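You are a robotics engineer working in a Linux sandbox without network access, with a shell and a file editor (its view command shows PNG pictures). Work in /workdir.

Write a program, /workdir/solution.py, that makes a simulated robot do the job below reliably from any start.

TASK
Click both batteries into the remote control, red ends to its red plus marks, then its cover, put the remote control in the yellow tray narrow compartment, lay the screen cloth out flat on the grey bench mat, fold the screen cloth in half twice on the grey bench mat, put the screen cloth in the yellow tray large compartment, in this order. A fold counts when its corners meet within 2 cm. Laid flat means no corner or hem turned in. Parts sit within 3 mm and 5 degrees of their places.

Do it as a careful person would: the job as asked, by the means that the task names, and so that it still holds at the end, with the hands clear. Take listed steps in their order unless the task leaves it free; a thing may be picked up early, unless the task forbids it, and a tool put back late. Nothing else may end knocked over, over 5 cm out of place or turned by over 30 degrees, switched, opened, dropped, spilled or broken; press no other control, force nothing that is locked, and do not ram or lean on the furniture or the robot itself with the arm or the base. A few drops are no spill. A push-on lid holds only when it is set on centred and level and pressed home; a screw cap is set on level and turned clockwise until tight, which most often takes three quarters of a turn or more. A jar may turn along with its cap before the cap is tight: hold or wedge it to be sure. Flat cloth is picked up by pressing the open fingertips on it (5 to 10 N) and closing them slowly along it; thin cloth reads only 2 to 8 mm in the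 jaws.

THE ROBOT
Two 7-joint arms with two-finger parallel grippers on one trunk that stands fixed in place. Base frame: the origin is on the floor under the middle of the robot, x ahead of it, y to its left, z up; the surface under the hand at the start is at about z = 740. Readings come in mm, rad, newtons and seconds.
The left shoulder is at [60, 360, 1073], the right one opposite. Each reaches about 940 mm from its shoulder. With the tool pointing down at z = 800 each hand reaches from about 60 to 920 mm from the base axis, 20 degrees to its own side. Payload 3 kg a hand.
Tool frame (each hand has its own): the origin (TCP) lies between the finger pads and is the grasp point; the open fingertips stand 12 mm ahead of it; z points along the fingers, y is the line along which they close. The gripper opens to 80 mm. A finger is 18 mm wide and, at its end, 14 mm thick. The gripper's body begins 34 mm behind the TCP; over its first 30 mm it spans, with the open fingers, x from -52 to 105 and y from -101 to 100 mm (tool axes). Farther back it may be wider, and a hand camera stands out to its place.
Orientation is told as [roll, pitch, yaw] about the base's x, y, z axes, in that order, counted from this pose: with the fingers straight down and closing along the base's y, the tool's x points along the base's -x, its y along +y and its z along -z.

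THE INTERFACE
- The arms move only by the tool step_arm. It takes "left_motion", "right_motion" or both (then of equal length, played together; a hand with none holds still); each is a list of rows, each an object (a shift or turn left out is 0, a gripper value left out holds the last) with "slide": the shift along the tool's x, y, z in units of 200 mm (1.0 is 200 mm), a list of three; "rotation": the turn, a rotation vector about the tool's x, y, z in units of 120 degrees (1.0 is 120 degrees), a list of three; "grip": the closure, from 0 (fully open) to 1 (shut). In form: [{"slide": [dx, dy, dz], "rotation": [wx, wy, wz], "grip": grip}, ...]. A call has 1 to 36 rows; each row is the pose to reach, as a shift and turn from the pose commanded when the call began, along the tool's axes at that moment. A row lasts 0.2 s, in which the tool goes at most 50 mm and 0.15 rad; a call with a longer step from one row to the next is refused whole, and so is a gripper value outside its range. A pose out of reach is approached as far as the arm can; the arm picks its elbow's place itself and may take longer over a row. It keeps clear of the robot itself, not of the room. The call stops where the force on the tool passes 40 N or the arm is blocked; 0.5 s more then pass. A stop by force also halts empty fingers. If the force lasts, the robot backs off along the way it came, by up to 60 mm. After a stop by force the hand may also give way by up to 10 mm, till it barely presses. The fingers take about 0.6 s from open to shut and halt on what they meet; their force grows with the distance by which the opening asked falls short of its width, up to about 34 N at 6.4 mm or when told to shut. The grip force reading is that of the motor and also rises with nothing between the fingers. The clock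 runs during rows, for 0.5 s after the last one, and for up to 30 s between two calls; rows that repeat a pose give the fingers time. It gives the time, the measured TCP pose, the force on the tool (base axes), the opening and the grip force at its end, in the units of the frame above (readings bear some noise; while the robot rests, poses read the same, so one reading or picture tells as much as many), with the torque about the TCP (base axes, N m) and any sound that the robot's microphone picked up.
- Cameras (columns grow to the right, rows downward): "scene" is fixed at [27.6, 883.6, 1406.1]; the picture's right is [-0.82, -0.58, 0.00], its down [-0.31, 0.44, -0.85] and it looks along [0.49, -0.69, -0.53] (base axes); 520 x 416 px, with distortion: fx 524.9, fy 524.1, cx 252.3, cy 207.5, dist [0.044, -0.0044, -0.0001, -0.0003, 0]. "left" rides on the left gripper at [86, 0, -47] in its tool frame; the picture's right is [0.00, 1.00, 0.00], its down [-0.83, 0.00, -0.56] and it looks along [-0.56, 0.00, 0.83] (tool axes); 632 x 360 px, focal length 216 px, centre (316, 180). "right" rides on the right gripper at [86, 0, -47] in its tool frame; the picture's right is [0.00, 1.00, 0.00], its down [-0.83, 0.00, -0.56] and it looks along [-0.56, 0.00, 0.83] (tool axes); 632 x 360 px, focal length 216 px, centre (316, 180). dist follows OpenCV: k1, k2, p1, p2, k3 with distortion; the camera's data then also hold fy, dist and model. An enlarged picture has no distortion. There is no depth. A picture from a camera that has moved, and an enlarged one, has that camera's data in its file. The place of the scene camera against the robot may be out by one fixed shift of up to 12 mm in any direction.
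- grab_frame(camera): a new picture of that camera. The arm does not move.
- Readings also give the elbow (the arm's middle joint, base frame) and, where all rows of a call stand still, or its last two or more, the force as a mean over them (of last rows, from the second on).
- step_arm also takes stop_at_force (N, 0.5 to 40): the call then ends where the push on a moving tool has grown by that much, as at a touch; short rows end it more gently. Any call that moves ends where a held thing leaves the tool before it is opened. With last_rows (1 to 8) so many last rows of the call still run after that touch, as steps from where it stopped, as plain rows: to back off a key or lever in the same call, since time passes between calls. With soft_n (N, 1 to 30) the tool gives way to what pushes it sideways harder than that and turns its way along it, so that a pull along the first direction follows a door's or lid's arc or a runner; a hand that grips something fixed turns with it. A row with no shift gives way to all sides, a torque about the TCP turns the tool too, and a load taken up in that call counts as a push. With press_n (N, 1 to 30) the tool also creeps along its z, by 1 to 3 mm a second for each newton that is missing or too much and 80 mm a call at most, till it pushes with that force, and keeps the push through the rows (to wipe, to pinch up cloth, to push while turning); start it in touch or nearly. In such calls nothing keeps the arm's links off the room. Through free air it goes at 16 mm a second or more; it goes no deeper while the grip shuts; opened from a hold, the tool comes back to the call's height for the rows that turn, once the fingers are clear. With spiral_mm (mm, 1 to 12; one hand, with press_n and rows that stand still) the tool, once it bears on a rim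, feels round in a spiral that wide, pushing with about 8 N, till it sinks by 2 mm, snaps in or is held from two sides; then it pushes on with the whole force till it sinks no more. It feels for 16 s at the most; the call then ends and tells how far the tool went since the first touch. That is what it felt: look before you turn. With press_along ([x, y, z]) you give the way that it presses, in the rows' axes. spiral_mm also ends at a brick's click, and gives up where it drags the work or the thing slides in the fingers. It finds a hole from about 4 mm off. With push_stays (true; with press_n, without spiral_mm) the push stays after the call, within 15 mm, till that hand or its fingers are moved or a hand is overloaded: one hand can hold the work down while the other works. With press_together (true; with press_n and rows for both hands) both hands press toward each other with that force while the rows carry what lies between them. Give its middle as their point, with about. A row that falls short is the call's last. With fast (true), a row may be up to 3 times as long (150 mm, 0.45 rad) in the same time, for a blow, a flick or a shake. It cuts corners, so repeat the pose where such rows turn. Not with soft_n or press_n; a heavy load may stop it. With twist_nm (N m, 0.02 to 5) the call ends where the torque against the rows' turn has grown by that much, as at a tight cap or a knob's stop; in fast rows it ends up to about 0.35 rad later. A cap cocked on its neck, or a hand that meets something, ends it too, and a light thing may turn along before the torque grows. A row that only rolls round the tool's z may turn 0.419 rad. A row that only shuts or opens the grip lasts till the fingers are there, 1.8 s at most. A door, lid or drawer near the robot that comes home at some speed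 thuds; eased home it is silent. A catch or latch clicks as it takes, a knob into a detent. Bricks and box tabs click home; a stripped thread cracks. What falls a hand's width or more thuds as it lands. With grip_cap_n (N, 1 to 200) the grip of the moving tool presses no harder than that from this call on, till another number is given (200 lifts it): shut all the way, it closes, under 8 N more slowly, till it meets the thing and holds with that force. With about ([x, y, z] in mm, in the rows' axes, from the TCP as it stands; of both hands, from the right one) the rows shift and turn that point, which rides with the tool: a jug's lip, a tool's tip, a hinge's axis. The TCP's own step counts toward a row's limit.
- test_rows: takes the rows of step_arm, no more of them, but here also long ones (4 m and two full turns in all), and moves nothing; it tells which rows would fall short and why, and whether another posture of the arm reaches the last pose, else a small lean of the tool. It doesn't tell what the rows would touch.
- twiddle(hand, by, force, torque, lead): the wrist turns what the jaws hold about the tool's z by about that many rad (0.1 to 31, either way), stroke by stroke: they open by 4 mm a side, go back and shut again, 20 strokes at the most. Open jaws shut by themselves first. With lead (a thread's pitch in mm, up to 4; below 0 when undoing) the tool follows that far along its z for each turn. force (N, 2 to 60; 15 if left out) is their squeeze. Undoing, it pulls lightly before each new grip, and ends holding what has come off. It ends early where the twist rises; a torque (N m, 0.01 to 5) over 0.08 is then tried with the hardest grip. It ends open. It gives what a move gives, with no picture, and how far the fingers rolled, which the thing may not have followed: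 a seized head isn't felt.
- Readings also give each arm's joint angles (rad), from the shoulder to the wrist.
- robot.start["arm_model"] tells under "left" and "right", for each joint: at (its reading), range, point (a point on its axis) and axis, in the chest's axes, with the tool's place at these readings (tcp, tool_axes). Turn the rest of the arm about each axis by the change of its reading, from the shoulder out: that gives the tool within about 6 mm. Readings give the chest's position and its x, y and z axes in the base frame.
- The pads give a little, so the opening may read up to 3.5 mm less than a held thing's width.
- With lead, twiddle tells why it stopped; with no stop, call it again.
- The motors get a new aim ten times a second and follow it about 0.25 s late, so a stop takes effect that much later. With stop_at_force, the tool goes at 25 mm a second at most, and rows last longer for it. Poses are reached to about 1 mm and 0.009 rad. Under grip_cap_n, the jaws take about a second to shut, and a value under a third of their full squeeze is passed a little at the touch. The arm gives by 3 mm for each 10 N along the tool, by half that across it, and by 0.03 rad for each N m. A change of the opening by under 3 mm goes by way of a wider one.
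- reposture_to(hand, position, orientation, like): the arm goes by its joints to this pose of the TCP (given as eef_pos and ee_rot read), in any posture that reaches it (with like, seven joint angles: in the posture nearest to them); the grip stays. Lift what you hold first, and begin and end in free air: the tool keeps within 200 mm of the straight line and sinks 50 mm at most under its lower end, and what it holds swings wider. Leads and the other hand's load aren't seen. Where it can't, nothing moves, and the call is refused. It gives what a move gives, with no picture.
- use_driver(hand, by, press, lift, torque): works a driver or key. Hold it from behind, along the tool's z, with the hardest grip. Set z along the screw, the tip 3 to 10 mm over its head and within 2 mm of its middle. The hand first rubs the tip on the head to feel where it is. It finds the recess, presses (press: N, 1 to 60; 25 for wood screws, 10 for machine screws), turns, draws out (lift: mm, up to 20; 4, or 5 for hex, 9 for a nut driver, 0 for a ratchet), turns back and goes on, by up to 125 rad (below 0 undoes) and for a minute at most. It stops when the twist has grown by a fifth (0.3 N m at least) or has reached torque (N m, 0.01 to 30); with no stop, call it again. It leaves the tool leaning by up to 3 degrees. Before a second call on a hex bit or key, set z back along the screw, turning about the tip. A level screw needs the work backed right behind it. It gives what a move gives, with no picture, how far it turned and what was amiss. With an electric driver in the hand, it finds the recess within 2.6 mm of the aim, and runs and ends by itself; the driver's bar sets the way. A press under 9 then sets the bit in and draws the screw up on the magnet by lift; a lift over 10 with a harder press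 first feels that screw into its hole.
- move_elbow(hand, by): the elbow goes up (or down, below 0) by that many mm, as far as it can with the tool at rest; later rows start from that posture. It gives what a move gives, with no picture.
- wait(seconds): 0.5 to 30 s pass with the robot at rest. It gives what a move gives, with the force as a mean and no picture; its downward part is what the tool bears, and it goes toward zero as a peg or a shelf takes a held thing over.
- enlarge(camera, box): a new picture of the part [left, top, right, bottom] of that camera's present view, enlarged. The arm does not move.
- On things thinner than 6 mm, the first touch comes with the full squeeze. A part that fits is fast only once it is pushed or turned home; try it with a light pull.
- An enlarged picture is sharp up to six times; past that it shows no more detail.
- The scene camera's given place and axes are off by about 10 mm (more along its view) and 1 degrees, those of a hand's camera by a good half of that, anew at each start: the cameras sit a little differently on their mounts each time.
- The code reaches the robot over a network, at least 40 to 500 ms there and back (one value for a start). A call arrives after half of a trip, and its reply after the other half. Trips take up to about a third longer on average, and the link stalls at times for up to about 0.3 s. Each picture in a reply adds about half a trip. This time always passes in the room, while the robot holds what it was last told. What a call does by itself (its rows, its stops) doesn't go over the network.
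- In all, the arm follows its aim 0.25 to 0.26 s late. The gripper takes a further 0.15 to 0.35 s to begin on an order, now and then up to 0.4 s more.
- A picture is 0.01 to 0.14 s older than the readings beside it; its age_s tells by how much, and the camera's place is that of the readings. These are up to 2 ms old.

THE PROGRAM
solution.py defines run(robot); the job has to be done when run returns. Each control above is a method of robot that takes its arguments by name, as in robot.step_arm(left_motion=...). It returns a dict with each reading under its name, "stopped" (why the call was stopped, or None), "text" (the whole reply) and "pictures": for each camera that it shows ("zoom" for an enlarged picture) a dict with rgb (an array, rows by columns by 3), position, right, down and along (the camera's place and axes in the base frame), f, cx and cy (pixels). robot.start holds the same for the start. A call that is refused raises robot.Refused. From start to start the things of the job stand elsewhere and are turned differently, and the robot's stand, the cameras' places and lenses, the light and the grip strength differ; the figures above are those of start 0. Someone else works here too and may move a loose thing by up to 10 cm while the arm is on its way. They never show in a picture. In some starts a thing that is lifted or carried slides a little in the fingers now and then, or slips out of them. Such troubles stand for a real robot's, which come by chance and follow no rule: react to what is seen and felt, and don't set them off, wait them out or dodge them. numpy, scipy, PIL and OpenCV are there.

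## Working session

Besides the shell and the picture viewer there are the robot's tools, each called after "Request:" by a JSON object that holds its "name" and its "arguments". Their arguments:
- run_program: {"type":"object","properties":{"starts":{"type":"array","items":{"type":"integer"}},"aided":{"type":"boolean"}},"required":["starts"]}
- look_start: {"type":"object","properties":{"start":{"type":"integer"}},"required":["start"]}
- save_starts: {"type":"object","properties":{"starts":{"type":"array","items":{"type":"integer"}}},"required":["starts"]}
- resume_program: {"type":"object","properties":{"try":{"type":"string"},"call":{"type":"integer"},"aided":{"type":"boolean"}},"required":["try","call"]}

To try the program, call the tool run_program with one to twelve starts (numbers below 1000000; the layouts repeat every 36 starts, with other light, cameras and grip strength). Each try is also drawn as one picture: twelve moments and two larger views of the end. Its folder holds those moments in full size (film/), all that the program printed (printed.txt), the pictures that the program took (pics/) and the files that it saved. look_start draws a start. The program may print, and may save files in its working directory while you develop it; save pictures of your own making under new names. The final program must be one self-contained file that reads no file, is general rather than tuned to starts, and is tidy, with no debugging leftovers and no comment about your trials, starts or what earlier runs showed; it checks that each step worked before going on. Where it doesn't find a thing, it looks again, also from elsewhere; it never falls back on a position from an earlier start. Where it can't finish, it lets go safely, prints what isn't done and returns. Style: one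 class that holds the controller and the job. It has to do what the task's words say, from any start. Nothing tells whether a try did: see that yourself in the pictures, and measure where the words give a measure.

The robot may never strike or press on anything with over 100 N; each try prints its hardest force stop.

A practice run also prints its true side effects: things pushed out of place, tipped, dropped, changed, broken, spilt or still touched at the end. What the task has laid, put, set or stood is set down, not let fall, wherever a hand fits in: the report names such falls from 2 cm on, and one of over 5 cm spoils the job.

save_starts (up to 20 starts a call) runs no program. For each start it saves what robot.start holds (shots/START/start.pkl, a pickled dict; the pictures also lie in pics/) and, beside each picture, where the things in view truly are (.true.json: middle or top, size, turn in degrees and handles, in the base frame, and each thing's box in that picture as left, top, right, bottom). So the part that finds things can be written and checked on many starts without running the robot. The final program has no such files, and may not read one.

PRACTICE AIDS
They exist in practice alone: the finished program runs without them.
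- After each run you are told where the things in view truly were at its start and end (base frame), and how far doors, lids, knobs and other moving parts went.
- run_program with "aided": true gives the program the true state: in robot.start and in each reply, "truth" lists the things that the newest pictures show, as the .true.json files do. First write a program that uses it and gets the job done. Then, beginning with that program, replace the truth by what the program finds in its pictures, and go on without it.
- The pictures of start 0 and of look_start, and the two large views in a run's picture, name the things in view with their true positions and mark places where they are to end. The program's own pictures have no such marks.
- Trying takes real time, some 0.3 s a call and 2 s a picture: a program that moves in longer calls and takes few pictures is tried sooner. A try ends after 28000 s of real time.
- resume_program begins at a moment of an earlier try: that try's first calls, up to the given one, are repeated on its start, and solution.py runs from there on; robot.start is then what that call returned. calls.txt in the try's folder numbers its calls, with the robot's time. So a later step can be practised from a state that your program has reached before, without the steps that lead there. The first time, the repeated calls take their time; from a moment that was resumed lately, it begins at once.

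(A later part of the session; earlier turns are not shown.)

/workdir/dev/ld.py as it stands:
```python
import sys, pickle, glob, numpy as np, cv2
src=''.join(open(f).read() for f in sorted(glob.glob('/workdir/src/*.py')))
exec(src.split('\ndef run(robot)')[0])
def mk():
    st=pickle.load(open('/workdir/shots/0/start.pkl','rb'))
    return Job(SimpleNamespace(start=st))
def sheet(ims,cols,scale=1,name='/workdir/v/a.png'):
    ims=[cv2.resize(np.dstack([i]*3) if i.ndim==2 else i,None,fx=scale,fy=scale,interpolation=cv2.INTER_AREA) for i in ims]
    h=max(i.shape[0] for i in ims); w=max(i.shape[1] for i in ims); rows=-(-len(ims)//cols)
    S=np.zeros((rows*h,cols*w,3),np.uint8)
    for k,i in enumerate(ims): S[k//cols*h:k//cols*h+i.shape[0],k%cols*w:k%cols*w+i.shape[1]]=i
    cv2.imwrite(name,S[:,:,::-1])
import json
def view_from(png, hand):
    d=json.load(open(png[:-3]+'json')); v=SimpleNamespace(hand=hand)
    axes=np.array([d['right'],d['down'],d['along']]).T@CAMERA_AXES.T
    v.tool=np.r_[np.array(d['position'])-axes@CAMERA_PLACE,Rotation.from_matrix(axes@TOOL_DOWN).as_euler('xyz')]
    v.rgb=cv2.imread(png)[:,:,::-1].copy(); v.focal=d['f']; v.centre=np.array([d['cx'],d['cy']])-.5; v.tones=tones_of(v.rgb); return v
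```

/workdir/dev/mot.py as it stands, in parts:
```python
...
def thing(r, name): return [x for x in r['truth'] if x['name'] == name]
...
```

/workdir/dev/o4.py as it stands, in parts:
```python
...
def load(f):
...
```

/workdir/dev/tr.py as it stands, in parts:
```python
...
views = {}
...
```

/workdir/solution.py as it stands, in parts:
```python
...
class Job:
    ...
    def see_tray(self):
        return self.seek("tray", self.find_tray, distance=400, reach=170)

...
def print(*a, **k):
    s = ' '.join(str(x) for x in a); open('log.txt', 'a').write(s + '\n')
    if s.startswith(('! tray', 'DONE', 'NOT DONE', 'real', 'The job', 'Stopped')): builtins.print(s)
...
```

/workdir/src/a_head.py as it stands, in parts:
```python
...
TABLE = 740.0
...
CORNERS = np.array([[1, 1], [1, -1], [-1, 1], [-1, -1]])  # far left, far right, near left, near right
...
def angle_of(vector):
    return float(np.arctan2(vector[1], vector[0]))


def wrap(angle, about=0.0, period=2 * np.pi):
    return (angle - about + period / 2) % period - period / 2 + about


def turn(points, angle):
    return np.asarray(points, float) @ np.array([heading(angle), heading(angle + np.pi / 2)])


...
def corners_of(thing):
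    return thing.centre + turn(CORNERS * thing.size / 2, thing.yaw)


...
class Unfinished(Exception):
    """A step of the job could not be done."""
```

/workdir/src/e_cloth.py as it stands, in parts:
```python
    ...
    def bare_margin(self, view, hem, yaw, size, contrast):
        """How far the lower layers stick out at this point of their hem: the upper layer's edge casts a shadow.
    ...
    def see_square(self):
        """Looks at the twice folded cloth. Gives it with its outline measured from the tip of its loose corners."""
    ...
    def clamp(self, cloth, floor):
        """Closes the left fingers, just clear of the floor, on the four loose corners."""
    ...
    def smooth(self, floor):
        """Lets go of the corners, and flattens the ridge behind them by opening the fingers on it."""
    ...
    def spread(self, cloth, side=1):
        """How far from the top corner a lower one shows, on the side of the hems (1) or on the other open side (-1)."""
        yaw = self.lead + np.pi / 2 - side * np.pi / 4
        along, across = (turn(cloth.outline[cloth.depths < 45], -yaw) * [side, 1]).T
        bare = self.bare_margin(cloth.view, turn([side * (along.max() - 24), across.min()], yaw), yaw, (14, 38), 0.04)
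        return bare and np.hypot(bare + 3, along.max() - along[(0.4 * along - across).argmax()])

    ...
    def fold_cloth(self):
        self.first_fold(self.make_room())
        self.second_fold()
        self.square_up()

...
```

```bash
cd /workdir && cat src/e_cloth.py src/f_job.py
```

```text
    # ---- the cloth ----

    def see_cloth(self, reach=215):
        """Looks at the cloth from above, till all of it is near the middle of the view."""
        elsewhere = [self.mat.centre + [0, shift] for shift in (0, -220, 220)]
        for _ in range(8):
            guess = self.cloth
            view = self.view_of("left", np.r_[guess.centre, TABLE], 1.85 * reach, reach, wrap(guess.yaw, 0, np.pi / 2))
            whole = self.find_cloth(view)
            if whole and np.linalg.norm(whole.centre - guess.centre) < 60:
                self.cloth = whole
                return whole
            reach = max(reach, 215)
            rough = whole or self.spot(view, "orange", TABLE)
            if not rough and not elsewhere:
                break
            self.cloth = rough or box(elsewhere.pop(0), 0, TABLE)
        raise Unfinished("the cloth is not to be found")

    def cloth_site(self, board):
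        """Where the flat cloth has the most room, and how much."""
        places = (self.mat.centre + grid(70, 300, 5)).reshape(-1, 2)
        square = wrap(self.tray.yaw, 0, np.pi / 2)
        best = []
        for yaw in np.radians(np.arange(-24, 25, 2)):
            site = box(places, yaw, TABLE, np.full(2, CLOTH_SIDE))
            corners = places[:, None] + turn(CORNERS * (CLOTH_SIDE / 2 - 15), yaw)
            spans = np.linalg.norm(corners - [SHOULDER[hand][:2] for hand in HANDS * 2], axis=-1)
            room = np.min([gap_between(site, self.tray), gap_between(site, board), margin_within(site, self.mat) + 10,
                           spans.min(1) - REACH[0] - 25, REACH[1] + 15 - spans.max(1)], 0)
            scores = np.minimum(room, 25) - 0.03 * np.linalg.norm(places - self.cloth.centre, axis=1) - 5 * abs(yaw - square)
            best.append((scores.max(), room[scores.argmax()], box(places[scores.argmax()], yaw, TABLE, site.size)))
        return max(best, key=lambda option: option[0])[1:]

    def side_by_side(self, places, z, yaw):
        """Poses for the left and the right hand, with their cameras turned outward."""
        return {hand: pose(place, z, yaw + side * np.pi / 2) for hand, place, side in zip(HANDS, places, (-1, 1))}

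    def drag(self, tools, ends):
        """Presses the shut fingertips on the cloth and draws them along to their ends."""
        self.travel({hand: raised(tool, 30) for hand, tool in tools.items()}, opening=0)
        self.move({hand: raised(tool, 3) for hand, tool in tools.items()}, step=12, stop_at_force=6)
        self.jaws(list(tools), [0] * 3, press_n=4)
        self.move({hand: np.r_[ends[hand], self.aim[hand][2:]] for hand in tools}, step=15, press_n=4)
        self.move({hand: raised(self.aim[hand], 50) for hand in tools})

    def is_flat(self, cloth, yaw):
        """Whether the cloth lies free and shows its full size every way."""
        spans = [np.linalg.norm(edge_of(cloth, start, way) - edge_of(cloth, start, way + np.pi))
                 for way in (yaw, yaw + np.pi / 2)
                 for start in cloth.centre + np.outer(np.linspace(-0.35, 0.35, 7) * cloth.size[1], heading(way + np.pi / 2))]
        return (cloth.area > 0.93 * CLOTH_SIDE ** 2 and min(spans) > CLOTH_SIDE - 20
                and min(gap_between(cloth, thing) for thing in (self.tray, self.board)) > -2)

    def lay_flat(self, site):
        """Pulls the far and then the near corners outward, till the cloth is flat."""
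        for pull in range(9):
            cloth = self.see_cloth()
            tips = tips_of(cloth, site.yaw)
            yaw = angle_of(tips[:2].sum(0) - tips[2:].sum(0))
            if pull % 2 == 0 and self.is_flat(cloth, yaw):
                return cloth
            tips = tips_of(cloth, yaw)
            edge, beyond = (slice(2, 4), 0) if pull % 2 else (slice(0, 2), 10)
            inward = (tips.mean(0) - tips) / np.linalg.norm(tips.mean(0) - tips, axis=1, keepdims=True)
            ends = site.centre + turn(CORNERS * (CLOTH_SIDE / 2 - 15) + [beyond, 0], site.yaw)
            self.drag(self.side_by_side((tips + 28 * inward)[edge], CLOTH_TOUCH, site.yaw), dict(zip(HANDS, ends[edge])))
            self.cloth = site
        raise Unfinished("the cloth does not lie flat")

    def press_on(self, tools, opening, force):
        """Presses the open fingertips on the cloth."""
        self.move({hand: raised(tool, 25) for hand, tool in tools.items()})
        self.move({hand: [raised(tool, 25), raised(tool, 15), raised(tool, 6)] for hand, tool in tools.items()}, step=12, opening=opening)
        self.jaws(list(tools), [opening] * 4, press_n=force, grip_cap_n=30)

    def shut(self, hands, **options):
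        """Shuts the nearly closed jaws on the cloth between them, and gives the hands that have got none."""
        weak = hands
        for attempt in range(3):
            if attempt:
                self.jaws(weak, [max(map(self.opening, weak)) + 7], **options)
            self.jaws(weak, [0] * 6, **options)
            weak = [hand for hand in hands if self.reading[hand + "_grip_force"] < 15 and self.opening(hand) > 1.2]
            if not weak:
                break
        return [hand for hand in hands if self.opening(hand) <= 1.2]

    def pinch(self, tools, force):
        """Gathers a pleat in each hand; a hand that gets none tries again, wider and harder. Tells whether all hold."""
        self.travel({hand: raised(tool, 35) for hand, tool in tools.items()}, opening=50)
        for more in (0, 4, 8):
            width = 50 + 2 * more
            self.press_on(tools, width, force + more)
            self.jaws(list(tools), np.arange(width - 8, 8, -8), press_n=force + more)
            tools = {hand: tools[hand] for hand in self.shut(list(tools), press_n=force + more)}
            if not tools:
                return True
        return False

    def take_up(self, tools, force):
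        """Pinches the cloth at two points of its fold line and lifts them a little. Tells whether both hands hold."""
        self.park(HANDS)
        held = self.pinch(tools, force)
        self.move({hand: pose(tool, 785, tool[5]) for hand, tool in tools.items()}, step=15)
        return held and min(map(self.opening, HANDS)) > 1.2

    def lay_down(self, tools, path):
        """Takes the held fold line along a path of shifts and heights, and lets go of it."""
        for shift, z in path:
            self.move({hand: pose(tool[:2] + shift, z, tool[5]) for hand, tool in tools.items()}, step=30 if z > 880 else 20)
        self.jaws(HANDS, [40, 40])
        self.move({hand: raised(self.aim[hand], 80) for hand in HANDS})

    def double(self, tools, way):
        """Hangs the cloth by its fold line, and lays it down with that line leading along `way`."""
        self.lay_down(tools, [(ahead * way, z) for ahead, z in ((0, 840), (-100, 930), (-100, 900), (-40, 865), (75, 762))])

    def first_fold(self, site):
        """Folds the flat cloth into a strip that runs away from the robot, with its hems on the right."""
        for _ in range(3):
            cloth = self.lay_flat(site)
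            tips = tips_of(cloth, wrap(cloth.yaw, 0, np.pi / 2))
            far, near = tips[:2].mean(0), tips[2:].mean(0)
            yaw, middle = angle_of(far - near), (far + near) / 2
            tools = {hand: pose(middle + side * (CLOTH_SIDE / 2 - 18) * heading(yaw), CLOTH_TOUCH, yaw)
                     for hand, side in zip(HANDS, (1, -1))}
            if self.take_up(tools, 10):
                return self.double(tools, heading(yaw + np.pi / 2))
            self.lay_down(tools, [(0, 762)])
        raise Unfinished("the flat cloth cannot be taken up")

    def bare_margin(self, view, hem, yaw, size, contrast):
        """How far the lower layers stick out at this point of their hem: the upper layer's edge casts a shadow.

        It is looked for in a band of that size, along the hem and inward from it.
        """
        band = hem + turn(grid(size[0] / 2, size[1] / 2, 0.5) + [0, size[1] / 2], yaw)
        inside = cv2.erode(np.uint8(coloured(view, "orange")), np.ones((5, 5)))
        shades = self.sample(view, np.where(inside, view.rgb.mean(-1), np.nan), band, TABLE + 2)
        rises = np.nan_to_num(shades[4:] / shades[:-4] - 1).mean(1)
        return 1 + rises.argmax() / 2 if rises.max() - np.median(rises) > contrast else 0.0

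    def overhang(self, hand, yaw):
        """How much farther the strip's edge runs ahead of the hand that holds it than behind it."""
        view, band = self.picture(hand), grid(190, 25, 1.0) + [0, 25 if hand == "right" else -25]
        along = band[self.sample(view, coloured(view, "orange"), self.aim[hand][:2] + turn(band, yaw), TABLE + 2) > 0.5][:, 0]
        return np.sort(along)[[3, -4]].sum() if len(along) > 100 else np.nan

    def stretch(self, strip):
        """Draws the two ends of the strip back out to where they lay."""
        cloth, yaw = self.see_cloth(), wrap(strip.yaw, 0, np.pi)
        for hand, way in zip(HANDS, (yaw, yaw + np.pi)):
            start = edge_of(cloth, strip.centre, way) - 25 * heading(way)
            self.drag({hand: pose(start, CLOTH_TOUCH, yaw)}, {hand: strip.centre + (CLOTH_SIDE / 2 - 20) * heading(way)})

    def second_fold(self):
        """Folds the strip into a square. The right hand takes the lower layer alone, which carries the upper one."""
        for attempt in range(4):
            strip = self.see_cloth()
            if np.abs(strip.size - [CLOTH_SIDE, CLOTH_SIDE / 2]).max() > 35:
                raise Unfinished("the first fold has not come out even")
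            tips = tips_of(strip, wrap(strip.yaw, 0, np.pi))
            yaw = angle_of(tips[1] - tips[3])
            along, across = heading(yaw), heading(yaw + np.pi / 2)
            spine = edge_of(strip, (tips[0] + tips[2]) / 2 + 9 * along - 40 * across, yaw + np.pi / 2)
            hem = edge_of(strip, (tips[1] + tips[3]) / 2 + 6.5 * along + 40 * across, yaw - np.pi / 2)
            view = self.picture("left", np.r_[hem + 20 * across, strip.z], 70)
            inset = np.clip(self.bare_margin(view, hem, yaw, (80, 60), 0.015) - 11, -5, 8)
            tools = self.side_by_side([spine - 2 * across, hem + inset * across], CLOTH_TOUCH, yaw)
            if self.take_up(tools, 8):
                left, right = (self.overhang(hand, yaw) for hand in HANDS)
                if abs(right + 17) < 17 + 3 * attempt and abs(left + right + 34) < 24 + 6 * attempt:
                    self.lead = yaw - np.pi / 4
                    return self.double(tools, -along)
            self.lay_down(tools, [(0, 762)])
            self.stretch(strip)
        raise Unfinished("the folded cloth cannot be taken up by its middle")

    def see_square(self):
        """Looks at the twice folded cloth. Gives it with its outline measured from the tip of its loose corners."""
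        cloth = self.see_cloth(140)
        if np.abs(cloth.size - CLOTH_SIDE / 2).max() > 40:
            raise Unfinished("the cloth does not lie folded in a square")
        self.lead = wrap(cloth.yaw + np.pi / 4, self.lead, np.pi / 2)
        out, cloth.aside = turn(cloth.outline - cloth.centre, -self.lead).T
        cloth.tip, cloth.depths = out.max(), out.max() - out
        return cloth

    def corner_grip(self, cloth):
        """Where the open fingers stand beside the loose corners, as far from their tip as can be; and how far that is."""
        depth = next(depth for depth in range(40, 0, -1) if np.ptp(cloth.aside[cloth.depths < depth]) < 71)
        span = cloth.aside[cloth.depths < depth]
        return cloth.centre + turn([cloth.tip - depth + 9, (span.min() + span.max()) / 2], self.lead), depth - 9

    def clamp(self, cloth, floor):
        """Closes the left fingers, just clear of the floor, on the four loose corners."""
        place = self.corner_grip(cloth)[0]
        tool = pose(place, floor + TIP, self.wrist_yaw("left", place, self.lead, np.pi))
        if not self.travel({"left": raised(tool, 35)}, opening=78):
            raise Unfinished("the folded cloth is out of reach")
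        self.press_on({"left": tool}, 78, 5)
        self.move({"left": raised(self.aim["left"], GIVE * self.reading["left_wrist_force"][2] + 1.4)})
        self.jaws(["left"], np.arange(68, 8, -10))
        self.shut(["left"])
        self.move({"left": raised(self.aim["left"], 5)})

    def smooth(self, floor):
        """Lets go of the corners, and flattens the ridge behind them by opening the fingers on it."""
        grip, ahead = self.aim["left"].copy(), np.r_[heading(self.lead), 0, 0, 0, 0]
        self.jaws(["left"], [16, 28, 40, 52, 58, 58])
        self.move({"left": [raised(grip + out * ahead, up) for out, up in ((12, 8), (14, 20), (36, 28), (36, 60))]}, step=12)
        tool = pose(grip - 14 * ahead, floor + TIP + 2, grip[5])
        self.move({"left": [raised(tool, 62)] * 4}, opening=8)
        self.move({"left": tool}, step=10, stop_at_force=4)
        self.jaws(["left"], np.linspace(8, 36, 5), press_n=3)
        self.move({"left": raised(tool, 58)}, step=15)

    def spread(self, cloth, side=1):
        """How far from the top corner a lower one shows, on the side of the hems (1) or on the other open side (-1)."""
        yaw = self.lead + np.pi / 2 - side * np.pi / 4
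        along, across = (turn(cloth.outline[cloth.depths < 45], -yaw) * [side, 1]).T
        bare = self.bare_margin(cloth.view, turn([side * (along.max() - 24), across.min()], yaw), yaw, (14, 38), 0.04)
        return bare and np.hypot(bare + 3, along.max() - along[(0.4 * along - across).argmax()])

    def square_up(self):
        """Squeezes the four loose corners together, till they show as one."""
        cloth = self.see_square()
        spread = max(self.spread(cloth), self.spread(cloth, -1))
        for allowed in (15, 11.5, 12.5, 17, 20):
            if spread < allowed:
                return
            self.clamp(cloth, TABLE)
            self.smooth(TABLE)
            cloth = self.see_square()
            spread = self.spread(cloth)
        if spread > 35:
            raise Unfinished("the corners of the cloth do not meet")

    def fold_cloth(self):
        self.first_fold(self.make_room())
        self.second_fold()
        self.square_up()

    def carry_cloth(self, depth):
        """Hangs the cloth by the clamped corners, and lays it along a diagonal of the large compartment."""
        def merit(end):
            places = goal.centre + np.outer([10, 110], heading(end))
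            wrist = min(self.wrist_margin("left", place, grip[5] + end - self.lead) for place in places)
            return min(self.reach_margin("left", places), 200 * wrist - 20, 40) - abs(wrap(end - self.lead))

        goal, grip = self.in_tray(LARGE), self.aim["left"].copy()
        end = max(goal.yaw + np.pi / 4 + np.arange(4) * np.pi / 2, key=merit)
        rest = goal.centre + (103 - depth) * heading(end)
        yaw = self.wrist_yaw("left", rest, grip[5] + end - self.lead)
        up = [pose(grip[:2] - back * heading(self.lead), z, grip[5]) for back, z in ((0, 780), (50, 880), (70, 935))]
        down = [pose(rest - back * heading(end), z, yaw) for back, z in ((70, 935), (70, 870), (0, 763))]
        for way in (up, down):
            if not self.move({"left": way}, step=19):
                self.move({"left": way[-1]}, step=19)
        self.cloth, self.lead = goal, end
        self.smooth(TRAY_FLOOR)

    def slide_in_tray(self, cloth, shift):
        yaw = self.wrist_yaw("left", cloth.centre, self.tray.yaw, np.pi / 2)
        self.drag({"left": pose(cloth.centre, TRAY_FLOOR + TIP + 5, yaw)}, {"left": cloth.centre + shift})

    def square_in_tray(self, cloth, compartment):
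        """Squeezes the corners together in the tray, or else slides the cloth off the walls to make room for that."""
        place = turn(self.corner_grip(cloth)[0] - compartment.centre, -compartment.yaw)
        fingers = np.abs(turn(CORNERS * [9, 56], self.lead - compartment.yaw)).max(0)
        lack = np.clip(np.abs(place) + fingers + 7 - LARGE_SIZE / 2, 0, 18)
        if lack.max() > 4:
            return self.slide_in_tray(cloth, turn(-np.sign(place) * lack, compartment.yaw))
        self.clamp(cloth, TRAY_FLOOR)
        self.smooth(TRAY_FLOOR)

    def stow_cloth(self):
        touches = 3
        for attempt in range(10):
            self.see_tray()
            cloth, compartment = self.see_square(), self.in_tray(LARGE)
            if gap_to(self.tray, cloth.centre) > 0:
                self.clamp(cloth, TABLE)
                if self.opening("left") > ALL_LAYERS - 0.4 * attempt:
                    self.carry_cloth(self.corner_grip(cloth)[1])
                else:
                    self.smooth(TABLE)
            elif (np.abs(turn(cloth.outline - compartment.centre, -compartment.yaw)) > LARGE_SIZE / 2 + 12).any():
                self.slide_in_tray(cloth, compartment.centre - cloth.centre)
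            elif touches and self.spread(cloth) > 17:
                touches -= 1
                self.square_in_tray(cloth, compartment)
            else:
                return
        raise Unfinished("the cloth does not lie in the large compartment")

    # ---- the job ----

    def withdraw(self):
        """Sets down whatever a hand still holds, and takes both hands clear."""
        for hand in HANDS:
            if self.reading[hand + "_grip_force"] > 10 and self.opening(hand) > 1.2:
                self.move({hand: np.r_[self.aim[hand][:2], CLOTH_TOUCH + 6, self.aim[hand][3:]]}, step=5, stop_at_force=5)
                self.let_go(hand, min(self.opening(hand) + 14, 80))
        self.park(HANDS)

    def work(self):
        steps = [(self.survey, "finding the things"),
                 (self.fit_batteries, "clicking in the batteries"),
                 (self.fit_cover, "clicking on the cover"),
                 (self.stow_remote, "putting the remote control in the tray"),
                 (self.fold_cloth, "laying out and folding the cloth"),
                 (self.stow_cloth, "putting the cloth in the tray"),
                 (self.restore_board, "leaving the board at its place")]
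        try:
            while steps:
                steps[0][0]()
                steps.pop(0)
            print("The job is done.")
        except (Unfinished, self.robot.Refused) as trouble:
            print(f"Stopped: {trouble}. Not done: {'; '.join(name for _, name in steps)}.")
        self.withdraw()


def run(robot):
    Job(robot).work()
```

```bash
cd /workdir && for s in 7062 7109 7236 7328 7403 7466; do echo == $s; grep -n -i -E "spread|^! |opening" runs/074_start$s/log.txt | tail -14 | cut -c1-200; ls runs/074_start$s/pics | grep png | tail -4 | tr '\n' ' '; echo; done; cat /tmp/v.py
```

```text
== 7062
26:! strip (6 8) (6 -3) [319. 155.]
31:  spread 14.4 
32:  spread 0.0 
33:! q (-7 0) (-4 0) (7 -6) (3 6) max 15 [167. 161.]
36:! q (-7 7) (-5 2) (6 -8) (6 -1) max 20 [165. 159.]
39:! q (-9 11) (-4 1) (6 -7) (8 -4) max 24 [166. 158.]
43:  spread 9.6 
335_zoom.png 353_zoom.png 358_zoom.png 360_zoom.png 
== 7109
24:! strip (8 9) (5 1) [318. 156.]
29:  spread 24.1 
30:  spread 0.0 
31:! q (11 -13) (2 -2) (-6 6) (-6 8) max 27 [171. 160.]
34:  spread 0.0 
35:! q (7 -9) (2 4) (-4 2) (-5 3) max 17 [164. 155.]
39:  spread 20.8 
41:  spread 0.0 
322_zoom.png 324_zoom.png 333_zoom.png 335_zoom.png 
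== 7236
30:! strip (7 8) (3 2) [318. 155.]
35:  spread 19.7 
36:  spread 0.0 
37:! q (3 -12) (-3 -1) (-2 5) (2 8) max 19 [163. 165.]
40:  spread 0.0 
41:! q (2 -1) (-4 5) (-2 -1) (4 -3) max 11 [160. 163.]
45:  spread 0.0 
319_zoom.png 337_zoom.png 341_zoom.png 343_zoom.png 
== 7328
33:! strip (9 8) (8 2) [323. 157.]
38:  spread 19.0 
39:  spread 0.0 
40:! q (6 -13) (-3 2) (-2 5) (-1 6) max 20 [165. 164.]
43:  spread 0.0 
44:! q (0 -16) (-1 5) (0 6) (1 5) max 22 [160. 163.]
48:  spread 22.6 
49:! q (1 -17) (-3 7) (0 6) (1 5) max 25 [161. 158.]
52:  spread 0.0 
384_zoom.png 386_zoom.png 389_zoom.png 399_zoom.png 
== 7403
27:! strip (8 9) (6 2) [320. 155.]
32:  spread 0.0 
33:  spread 12.5 
34:! q (8 4) (-1 5) (-3 -2) (-4 -7) max 16 [161. 158.]
37:! q (7 -3) (1 5) (-1 3) (-7 -6) max 15 [157. 159.]
41:  spread 0.0 
313_zoom.png 315_zoom.png 318_zoom.png 328_zoom.png 
== 7466
28:! strip (7 11) (6 0) [320. 157.]
33:  spread 12.6 
34:  spread 19.1 
35:! q (11 -3) (3 -2) (1 5) (-15 0) max 26 [162. 163.]
38:  spread 0.0 
39:! q (5 7) (2 -1) (4 1) (-11 -7) max 22 [161. 157.]
43:  spread 0.0 
321_zoom.png 323_zoom.png 326_zoom.png 336_zoom.png 
exec(open('/workdir/dev/ld.py').read())
ims=[]
for a in sys.argv[2:]:
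    n,p=a.split(':'); f=glob.glob(f'/workdir/runs/0??_start{n}/pics/{p}_*.png')[-1]; im=cv2.imread(f)[:,:,::-1].copy(); cv2.putText(im,a,(3,14),0,0.5,(255,255,0)); ims.append(im)
sheet(ims,3,float(sys.argv[1]))
```

```bash
cd /workdir && cat src/*.py > /tmp/clean.py && python3 - <<'E'
import ast,re
src=open('/tmp/clean.py').read()
t=ast.parse(src)
names=[]
for n in t.body:
    if isinstance(n,ast.Assign):
        for x in ast.walk(n.targets[0]):
            if isinstance(x,ast.Name): names.append(x.id)
    elif isinstance(n,ast.FunctionDef): names.append(n.name)
    elif isinstance(n,ast.ClassDef):
        names+= [m.name for m in n.body if isinstance(m,ast.FunctionDef)]
print([n for n in names if len(re.findall(r'\b'+n+r'\b',src))<2])
print(max(len(l) for l in src.splitlines()), len(src.splitlines()))
E
python3 -m pyflakes /tmp/clean.py 2>&1 | head; grep -n "#" /tmp/clean.py | cut -c1-170; grep -n -E "print|open\(|truth" /tmp/clean.py | cut -c1-170
```

```text
['corners_of', '__init__', 'run']
138 1306
python3.13: No module named pyflakes
16:YAW_MIDDLE = {"left": -0.785, "right": 0.785}  # middle of the wrist's range, from the arm's heading
23:NADIR = 0.596  # the pitch at which a hand's camera looks straight down
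24:TIP = 12.0  # from the grasp point to the fingertips
25:WRIST = 240.0  # from the wrist to the grasp point
26:GIVE = 0.3  # mm for each newton along the tool
28:CLEAR = 830.0  # a height of the grasp point from which the fingers clear everything on the mat
31:REACH = (260.0, 785.0)  # from the shoulder, with the fingers down
43:SEATED = 16.0  # height of a seated battery's axis over the remote's underside
47:RED_FROM = 8.3  # from a battery's middle to where its red end begins
51:NARROW, DIVIDER, LARGE = 109.0, 65.0, -44.0  # along the tray, from its middle
54:ALL_LAYERS = 5.25  # the least that the jaws read on all four corners
55:CLOTH_ROOM = 12.0  # wanted all round the flat cloth
56:CLOTH_TOUCH = TABLE + TIP + 2  # height of the grasp point with the fingertips on the cloth
57:CORNERS = np.array([[1, 1], [1, -1], [-1, 1], [-1, -1]])  # far left, far right, near left, near right
196:        self.missed = np.zeros(2)  # where the last grasp failed
197:        self.unreached = []  # (hand, pose) of each carry that fell short
199:    # ---- moving ----
312:    # ---- seeing ----
595:    # ---- getting ready ----
650:    # ---- handling rigid things ----
736:    # ---- the remote control ----
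925:    # ---- the board ----
980:    # ---- the cloth ----
1277:    # ---- the job ----
1299:            print("The job is done.")
1301:            print(f"Stopped: {trouble}. Not done: {'; '.join(name for _, name in steps)}.")
```

```bash
cd /workdir && python3 /tmp/v.py 1.0 7062:360 7109:335 7236:343 7328:399 7403:328 7466:336; grep -n -A6 "def corners_of" src/*.py; grep -n "corners_of" dev/*.py | head -3
```

```text
src/a_head.py:131:def corners_of(thing):
src/a_head.py-132-    return thing.centre + turn(CORNERS * thing.size / 2, thing.yaw)
src/a_head.py-133-
src/a_head.py-134-
src/a_head.py-135-def gap_between(thing, other):
src/a_head.py-136-    """How far two rectangles are apart at the least; the first may have many centres."""
src/a_head.py-137-    gaps = []
```

View /workdir/v/a.png

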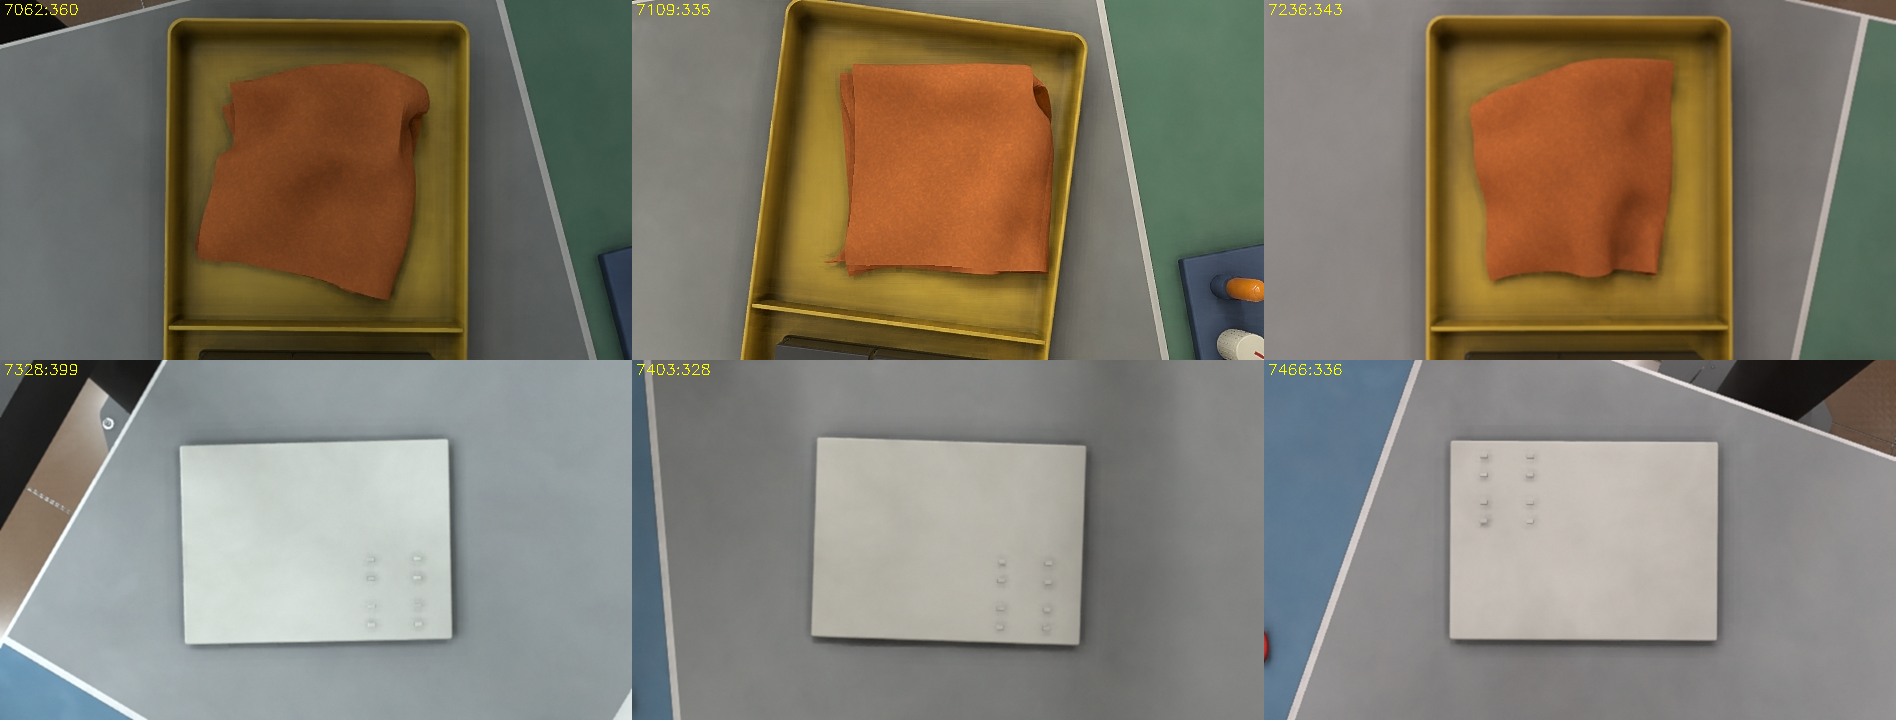

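```bash
cd /workdir && cat /tmp/s.py dev/ld.py; cat dev/full.py | head -60; grep -n -A22 "def find_cloth" src/c_see.py; sed -n 36,56p runs/074_start7109/log.txt | cut -c1-160
```

```text
exec(open('/workdir/dev/ld.py').read())
j=mk(); ims=[]
tag=sys.argv[1]
for run in sys.argv[2:]:
  for f in sorted(glob.glob(f'/workdir/runs/{run}_start*/views.pkl')):
    V=pickle.load(open(f,'rb'))
    if tag not in V: continue
    c,K,lens=V[tag]; j.lens=lens
    lead=wrap(c.yaw+np.pi/4, angle_of(K.mean(0)-c.centre), np.pi/2)
    yaw=lead+np.pi/4
    o=K.mean(0)-25*heading(lead)
    G=o+turn(grid(55,55,0.4),yaw)
    b=j.sample(c.view,c.view.rgb[...,:2].sum(-1,dtype=float),G,c.z); m=j.sample(c.view,coloured(c.view,'orange'),G,c.z)>0.5
    med=np.median(b[m]); im=np.uint8(np.clip(np.nan_to_num((b/med-1)*600+150),0,255)); im[~m]=0; im=np.dstack([im]*3).copy()
    for k,col in zip(range(4),((255,0,0),(0,255,0),(0,120,255),(255,255,0))):
        p=(turn(K[k]-o,-yaw)+55)/0.4; cv2.circle(im,(int(p[0]),int(p[1])),3,col,-1)
    cv2.putText(im,f.split('start')[1][:4],(3,14),0,0.5,(255,255,255)); ims.append(im)
sheet(ims,6)
import sys, pickle, glob, numpy as np, cv2
src=''.join(open(f).read() for f in sorted(glob.glob('/workdir/src/*.py')))
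exec(src.split('\ndef run(robot)')[0])
def mk():
    st=pickle.load(open('/workdir/shots/0/start.pkl','rb'))
    return Job(SimpleNamespace(start=st))
def sheet(ims,cols,scale=1,name='/workdir/v/a.png'):
    ims=[cv2.resize(np.dstack([i]*3) if i.ndim==2 else i,None,fx=scale,fy=scale,interpolation=cv2.INTER_AREA) for i in ims]
    h=max(i.shape[0] for i in ims); w=max(i.shape[1] for i in ims); rows=-(-len(ims)//cols)
    S=np.zeros((rows*h,cols*w,3),np.uint8)
    for k,i in enumerate(ims): S[k//cols*h:k//cols*h+i.shape[0],k%cols*w:k%cols*w+i.shape[1]]=i
    cv2.imwrite(name,S[:,:,::-1])
import json
def view_from(png, hand):
    d=json.load(open(png[:-3]+'json')); v=SimpleNamespace(hand=hand)
    axes=np.array([d['right'],d['down'],d['along']]).T@CAMERA_AXES.T
    v.tool=np.r_[np.array(d['position'])-axes@CAMERA_PLACE,Rotation.from_matrix(axes@TOOL_DOWN).as_euler('xyz')]
    v.rgb=cv2.imread(png)[:,:,::-1].copy(); v.focal=d['f']; v.centre=np.array([d['cx'],d['cy']])-.5; v.tones=tones_of(v.rgb); return v
V = dict(txt=0)
def tent(j, r, hand, yaw):
    return '%s %.0f' % (hand[0], r)
trace('overhang', after=tent)
def peek(j, r, floor, *a):
    if not j.robot.truth: return
    t = j.measured('left'); scene(j, np.r_[t[:2], 770], 170); K = corners(j)[[0, 3, 2, 1]]; c = j.robot.truth['screen cloth'][0]
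    g = lambda K: round(max(np.linalg.norm(a - b) for a in K for b in K))
    return '%s %s %d/%d top %d' % ('tray' if floor > TABLE else 'mat', ' '.join('(%d %d %d)' % tuple(k) for k in np.round(np.c_[turn(K[:, :2] - K[:, :2].mean(0), -j.lead), K[:, 2] - K[:, 2].min()])), g(K[:, :2]), g(K), c['top_z'])
trace('smooth', after=peek)
trace('clamp', before=lambda j, *a: gaps(j, 'q'))
trace('bare_margin', before=lambda j, v, h, y, s, c: gaps(j, 'strip') if s[0] > 50 else None, after=lambda j, r, v, h, y, s, c: short(r) if s[0] > 50 else None)
trace('spread', after=lambda j, r, *a: short(r))
trace('slide_in_tray', before=lambda j, c, s: print('  slide', s.round()))
trace('tip_over', before=lambda j, r: print('  tip', short(r), r.size.round()))
trace('free_up', before=lambda j, t, *a: print('  free_up', short(t)))
150:    def find_cloth(self, view):
151-        """The largest orange patch on the mat."""
152-        for patch in self.patches(view, coloured(view, "orange"), TABLE + 2, 9000):
153-            if gap_to(self.mat, patch.centre) < 0:
154-                patch.z, patch.view = TABLE + 2, view
155-                return patch
156-        return None
157-
158-    def find_tray(self, view):
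159-        """The tray, if all of it is in view. Its yaw points to the narrow compartment."""
160-        for patch in self.patches(view, coloured(view, "yellow"), TRAY_RIM, 0.2 * TRAY_SIZE.prod()):
161-            if np.abs(patch.size - TRAY_SIZE).max() < 12:
162-                across = grid(12, 80, 1.0) + [DIVIDER, 0]
163-                yaws = (patch.yaw, patch.yaw + np.pi)
164-                profiles = [np.nanmedian(self.sample(view, view.tones.brightness, patch.centre + turn(across, yaw),
165-                                                     TRAY_RIM - 5), 0) for yaw in yaws]
166-                patch.yaw, patch.z = yaws[np.argmax(np.ptp(profiles, axis=1))], TRAY_RIM
167-                return patch
168-        return None
169-
170-    def view_of(self, hand, target, distance, reach, yaw=None):
171-        """A view from straight above, with the target a little beyond the middle and so clear of the fingers."""
172-        facing = self.arm_heading(hand, target)
  shut 5.7/18 
#266 carry_cloth t501 r1221
  smooth tray (8 -12 4) (0 8 0) (-3 4 5) (-4 0 6) 21/22 top 780 
  spread 20.8 
  slide [-9.  3.]
  spread 0.0 
#292 restore_board t552 r1358
The job is done.
#292 withdraw t552 r1358
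```

```bash
cd /workdir && cat > /tmp/o.py <<'E'
exec(open('/workdir/dev/ld.py').read())
j=mk()
rows=[]
for run in sys.argv[1:]:
  for f in sorted(glob.glob(f'/workdir/runs/{run}_start*/views.pkl')):
    V=pickle.load(open(f,'rb'))
    for tag in V:
      try: c,K,lens=V[tag]
      except Exception: continue
      if not hasattr(c,'outline') or np.abs(c.size-160).max()>40: continue
      j.lens=lens
      j.lead=wrap(c.yaw+np.pi/4, angle_of(K[:,:2].mean(0)-c.centre), np.pi/2)
      out,c.aside=turn(c.outline-c.centre,-j.lead).T; c.tip,c.depths=out.max(),out.max()-out
      g=max(np.linalg.norm(a-b) for a in K for b in K)
      res=[]
      for side in (1,-1):
        yaw=j.lead+np.pi/2-side*np.pi/4
        along,across=(turn(c.outline[c.depths<45],-yaw)*[side,1]).T
        a=(0.4*along-across).argmax(); b=(along-0.4*across).argmax()
        res+=[j.spread(c,side), along.max()-along[a], np.hypot(along[a]-along[b],across[a]-across[b])]
      rows.append((g,f.split('start')[1][:4],tag,res))
for g,s,t,r in sorted(rows,key=lambda x:x[0]): print('%4.0f'%g,s,t,' '.join('%3.0f'%x for x in r))
E
timeout 100 python3 /tmp/o.py 072 073 074
```

```text
   5 6575 q1   0   4   4   0   3   4
   6 7195 q2   0   1   1   0   2   1
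   8 7016 q1   0   2   2   6   2   2
   8 7195 q1   0   1   0   0   0   0
  10 7445 q2   0   2   2   0   1   2
  10 7153 q1   0   2   2  15   2   2
  11 7236 q1   0   2   1   0   2   1
  11 7445 q1  13   3   3   0   2   3
  11 7281 q1  10   1   1  10   1   1
  11 6266 q1  10   2   0   0   0   0
  12 6212 q1   0   5  11  12  10  11
  12 6457 q1  14   8  13  13  10  13
  12 6495 q1   0  11  13  15   8  13
  12 6703 q3  11   2   3   9   3   3
  14 6784 q1   0   3   0   8   0   0
  15 7403 q1   0   1   0  16   0   0
  15 6859 q2  17  10  17  20  13  17
  15 7062 q  14   8  14   0  13  14
  16 6939 q   0   5   6   0   5   6
  16 7403 q   0   1   1  12   4   1
  17 6703 q2  16   1   1   9   1   1
  17 6900 q1  18  15  17   0   9  17
  17 7109 q1   0   5  11  13  10  11
  18 7235 q1   0  11  15   0   9  15
  19 7153 q  19  10  20   0  17  20
  19 6212 q  19   9  19   0  17  19
  19 7236 q  20  15  20   0  13  20
  19 7195 q  20  14  20   0  14  20
  19 7366 q1   0   6   9  14   8   9
  20 7062 q1   0   1   0   0   3   0
  20 7016 q  19  14  20   0  15  20
  20 6495 q2   0  12  15  17   9  15
  20 6304 q1  18   4   1   0   1   1
  20 7328 q  19  10  18   0  16  18
  21 6418 q1   0   7   6   9   4   6
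  21 6250 q1  39  22  25  27  15  25
  21 6495 q3   0  16  20  20  12  20
  21 6703 q1  20   2   2   0   1   2
  21 6381 q1  17   4   0   9   0   0
  22 7054 q1  11   4   1   0   1   1
  22 7466 q1   0   3   6  23   7   6
  22 7366 q  16   3   1  14   1   1
  22 6250 q2   0  18  18  21  10  18
  22 7328 q1   0  18  19   0  12  19
  22 7235 q  20  10  22   0  20  22
  23 6250 q3   0  21  24  25  13  24
  23 6537 q  20  13  22   0  18  22
  23 6743 q1   0   3   6   0   5   6
  23 6495 q   0   5   3  20   7   3
  23 6575 q  22  13  23   0  19  23
  24 7062 q2   0   2   1   0   1   1
  25 7328 q2  23  17  21   0  13  21
  25 6859 q1  23   8  15   0  13  15
  26 6743 q  25  11  26   0  24  26
  26 7445 q  19   6   1  10   1   1
  26 6616 q1  27   1   1   0   1   1
  26 7466 q  13   2   2  19   1   2
  26 6537 q1   0   6   6  11   2   6
  26 6250 q   0   5   1  24  10   1
  27 7109 q  24   2   0   0   0   0
  27 6900 q  24  10   2   0   1   2
  29 6457 q  25   6   0   0   0   0
  29 6784 q  27  12   2   0   1   2
  30 6304 q  26   8   0   0   0   0
  31 6978 q   0   2   2  13   3   2
  32 6266 q  20   4   1   8   4   1
  32 6418 q   0   1   2  24   8   2
  33 7281 q  32   8   2   0   2   2
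  33 6381 q  24   6   1   0   1   1
  34 7054 q  32   9  17   0  15  17
  37 6703 q  28   9   1   0   1   1
  38 6859 q  34   9   2   0   2   2
  40 6616 q  19   8  16   0  15  16
  42 6627 q3   0  20  44   0  39  44
  49 6627 q2  18  15   0  30   1   0
  57 6627 q  27  16   1   0   1   1
  58 6627 q1  38  19   1  31   1   1
```

```bash
cd /workdir && cp -r src src_074 && python3 - <<'E'
import re
p='src/e_cloth.py'; s=open(p).read()
a=s.index('    def spread(self'); b=s.index('    def fold_cloth(self')
s=s[:a]+'''    def spread(self, cloth):
        """How far apart the loose corners show: by a notch in the outline, or by lower layers on either open side."""
        gaps = []
        for side in (1, -1):
            yaw = self.lead + np.pi / 2 - side * np.pi / 4
            points = turn(cloth.outline[cloth.depths < 45], -yaw) * [side, 1]
            along, across = points.T
            outer, foremost = points[(0.4 * along - across).argmax()], points[(along - 0.4 * across).argmax()]
            bare = self.bare_margin(cloth.view, turn([side * (along.max() - 24), across.min()], yaw), yaw, (14, 38), 0.04)
            gaps += [np.linalg.norm(outer - foremost), bare and np.hypot(bare + 3, along.max() - outer[0])]
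        return max(gaps)

    def square_up(self):
        """Squeezes the four loose corners together, till they show as one."""
        for allowed in (15, 14.5, 15, 17, 20):
            cloth = self.see_square()
            if self.spread(cloth) < allowed:
                return
            self.clamp(cloth, TABLE)
            self.smooth(TABLE)
        if self.spread(self.see_square()) > 35:
            raise Unfinished("the corners of the cloth do not meet")

'''+s[b:]
s=s.replace("touches = 3\n","touches = 4\n").replace("for attempt in range(10):\n            self.see_tray()","for attempt in range(11):\n            self.see_tray()")
open(p,'w').write(s)
p='src/a_head.py'; s=open(p).read()
s=s.replace('''def corners_of(thing):
    return thing.centre + turn(CORNERS * thing.size / 2, thing.yaw)


''','')
open(p,'w').write(s)
E
sed -i 's/res+=\[j.spread(c,side), /res+=[j.spread(c), /' /tmp/o.py && timeout 100 python3 /tmp/o.py 074 | cut -c1-18 | tr '\n' ';'
cat src/*.py > solution.py && python3 -m py_compile solution.py && grep -c . solution.py; python3 -c "
L=[0,3,5,8,9,12,14,17,20,23,27,33]
print([(208+i)*36+l for i,l in enumerate(L)]); print([x%36 for x in [7062, 7109, 7153, 7195, 7235, 7236, 7281, 7328, 7366, 7403, 7445, 7466]])"; for r in 072 073; do ls -d runs/${r}_start* | sed 's/.*start//' | awk '{printf "%d ", $1%36}'; echo; done
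```

```text
   6 7195 q2   1  ;   8 7195 q1   0  ;  10 7445 q2   2  ;  10 7153 q1  15  ;  11 7236 q1   1  ;  11 7445 q1  13  ;  11 7281 q1  10  ;  15 7403 q1  16  ;  15 7062 q  14   ;  16 7403 q  12   ;  17 7109 q1  13  ;  18 7235 q1  15  ;  19 7153 q  20  1;  19 7236 q  20  1;  19 7195 q  20  1;  19 7366 q1  14  ;  20 7062 q1   0  ;  20 7328 q  19  1;  22 7466 q1  23  ;  22 7366 q  16   ;  22 7328 q1  19  ;  22 7235 q  22  1;  24 7062 q2   1  ;  25 7328 q2  23  ;  26 7445 q  19   ;  26 7466 q  19   ;  27 7109 q  24   ;  33 7281 q  32   ;1137
[7488, 7527, 7565, 7604, 7641, 7680, 7718, 7757, 7796, 7835, 7875, 7917]
[6, 17, 25, 31, 35, 0, 9, 20, 22, 23, 29, 14]
20 22 2 4 7 9 10 13 15 21 23 28 
3 6 7 11 16 17 19 24 27 30 32 34 
```

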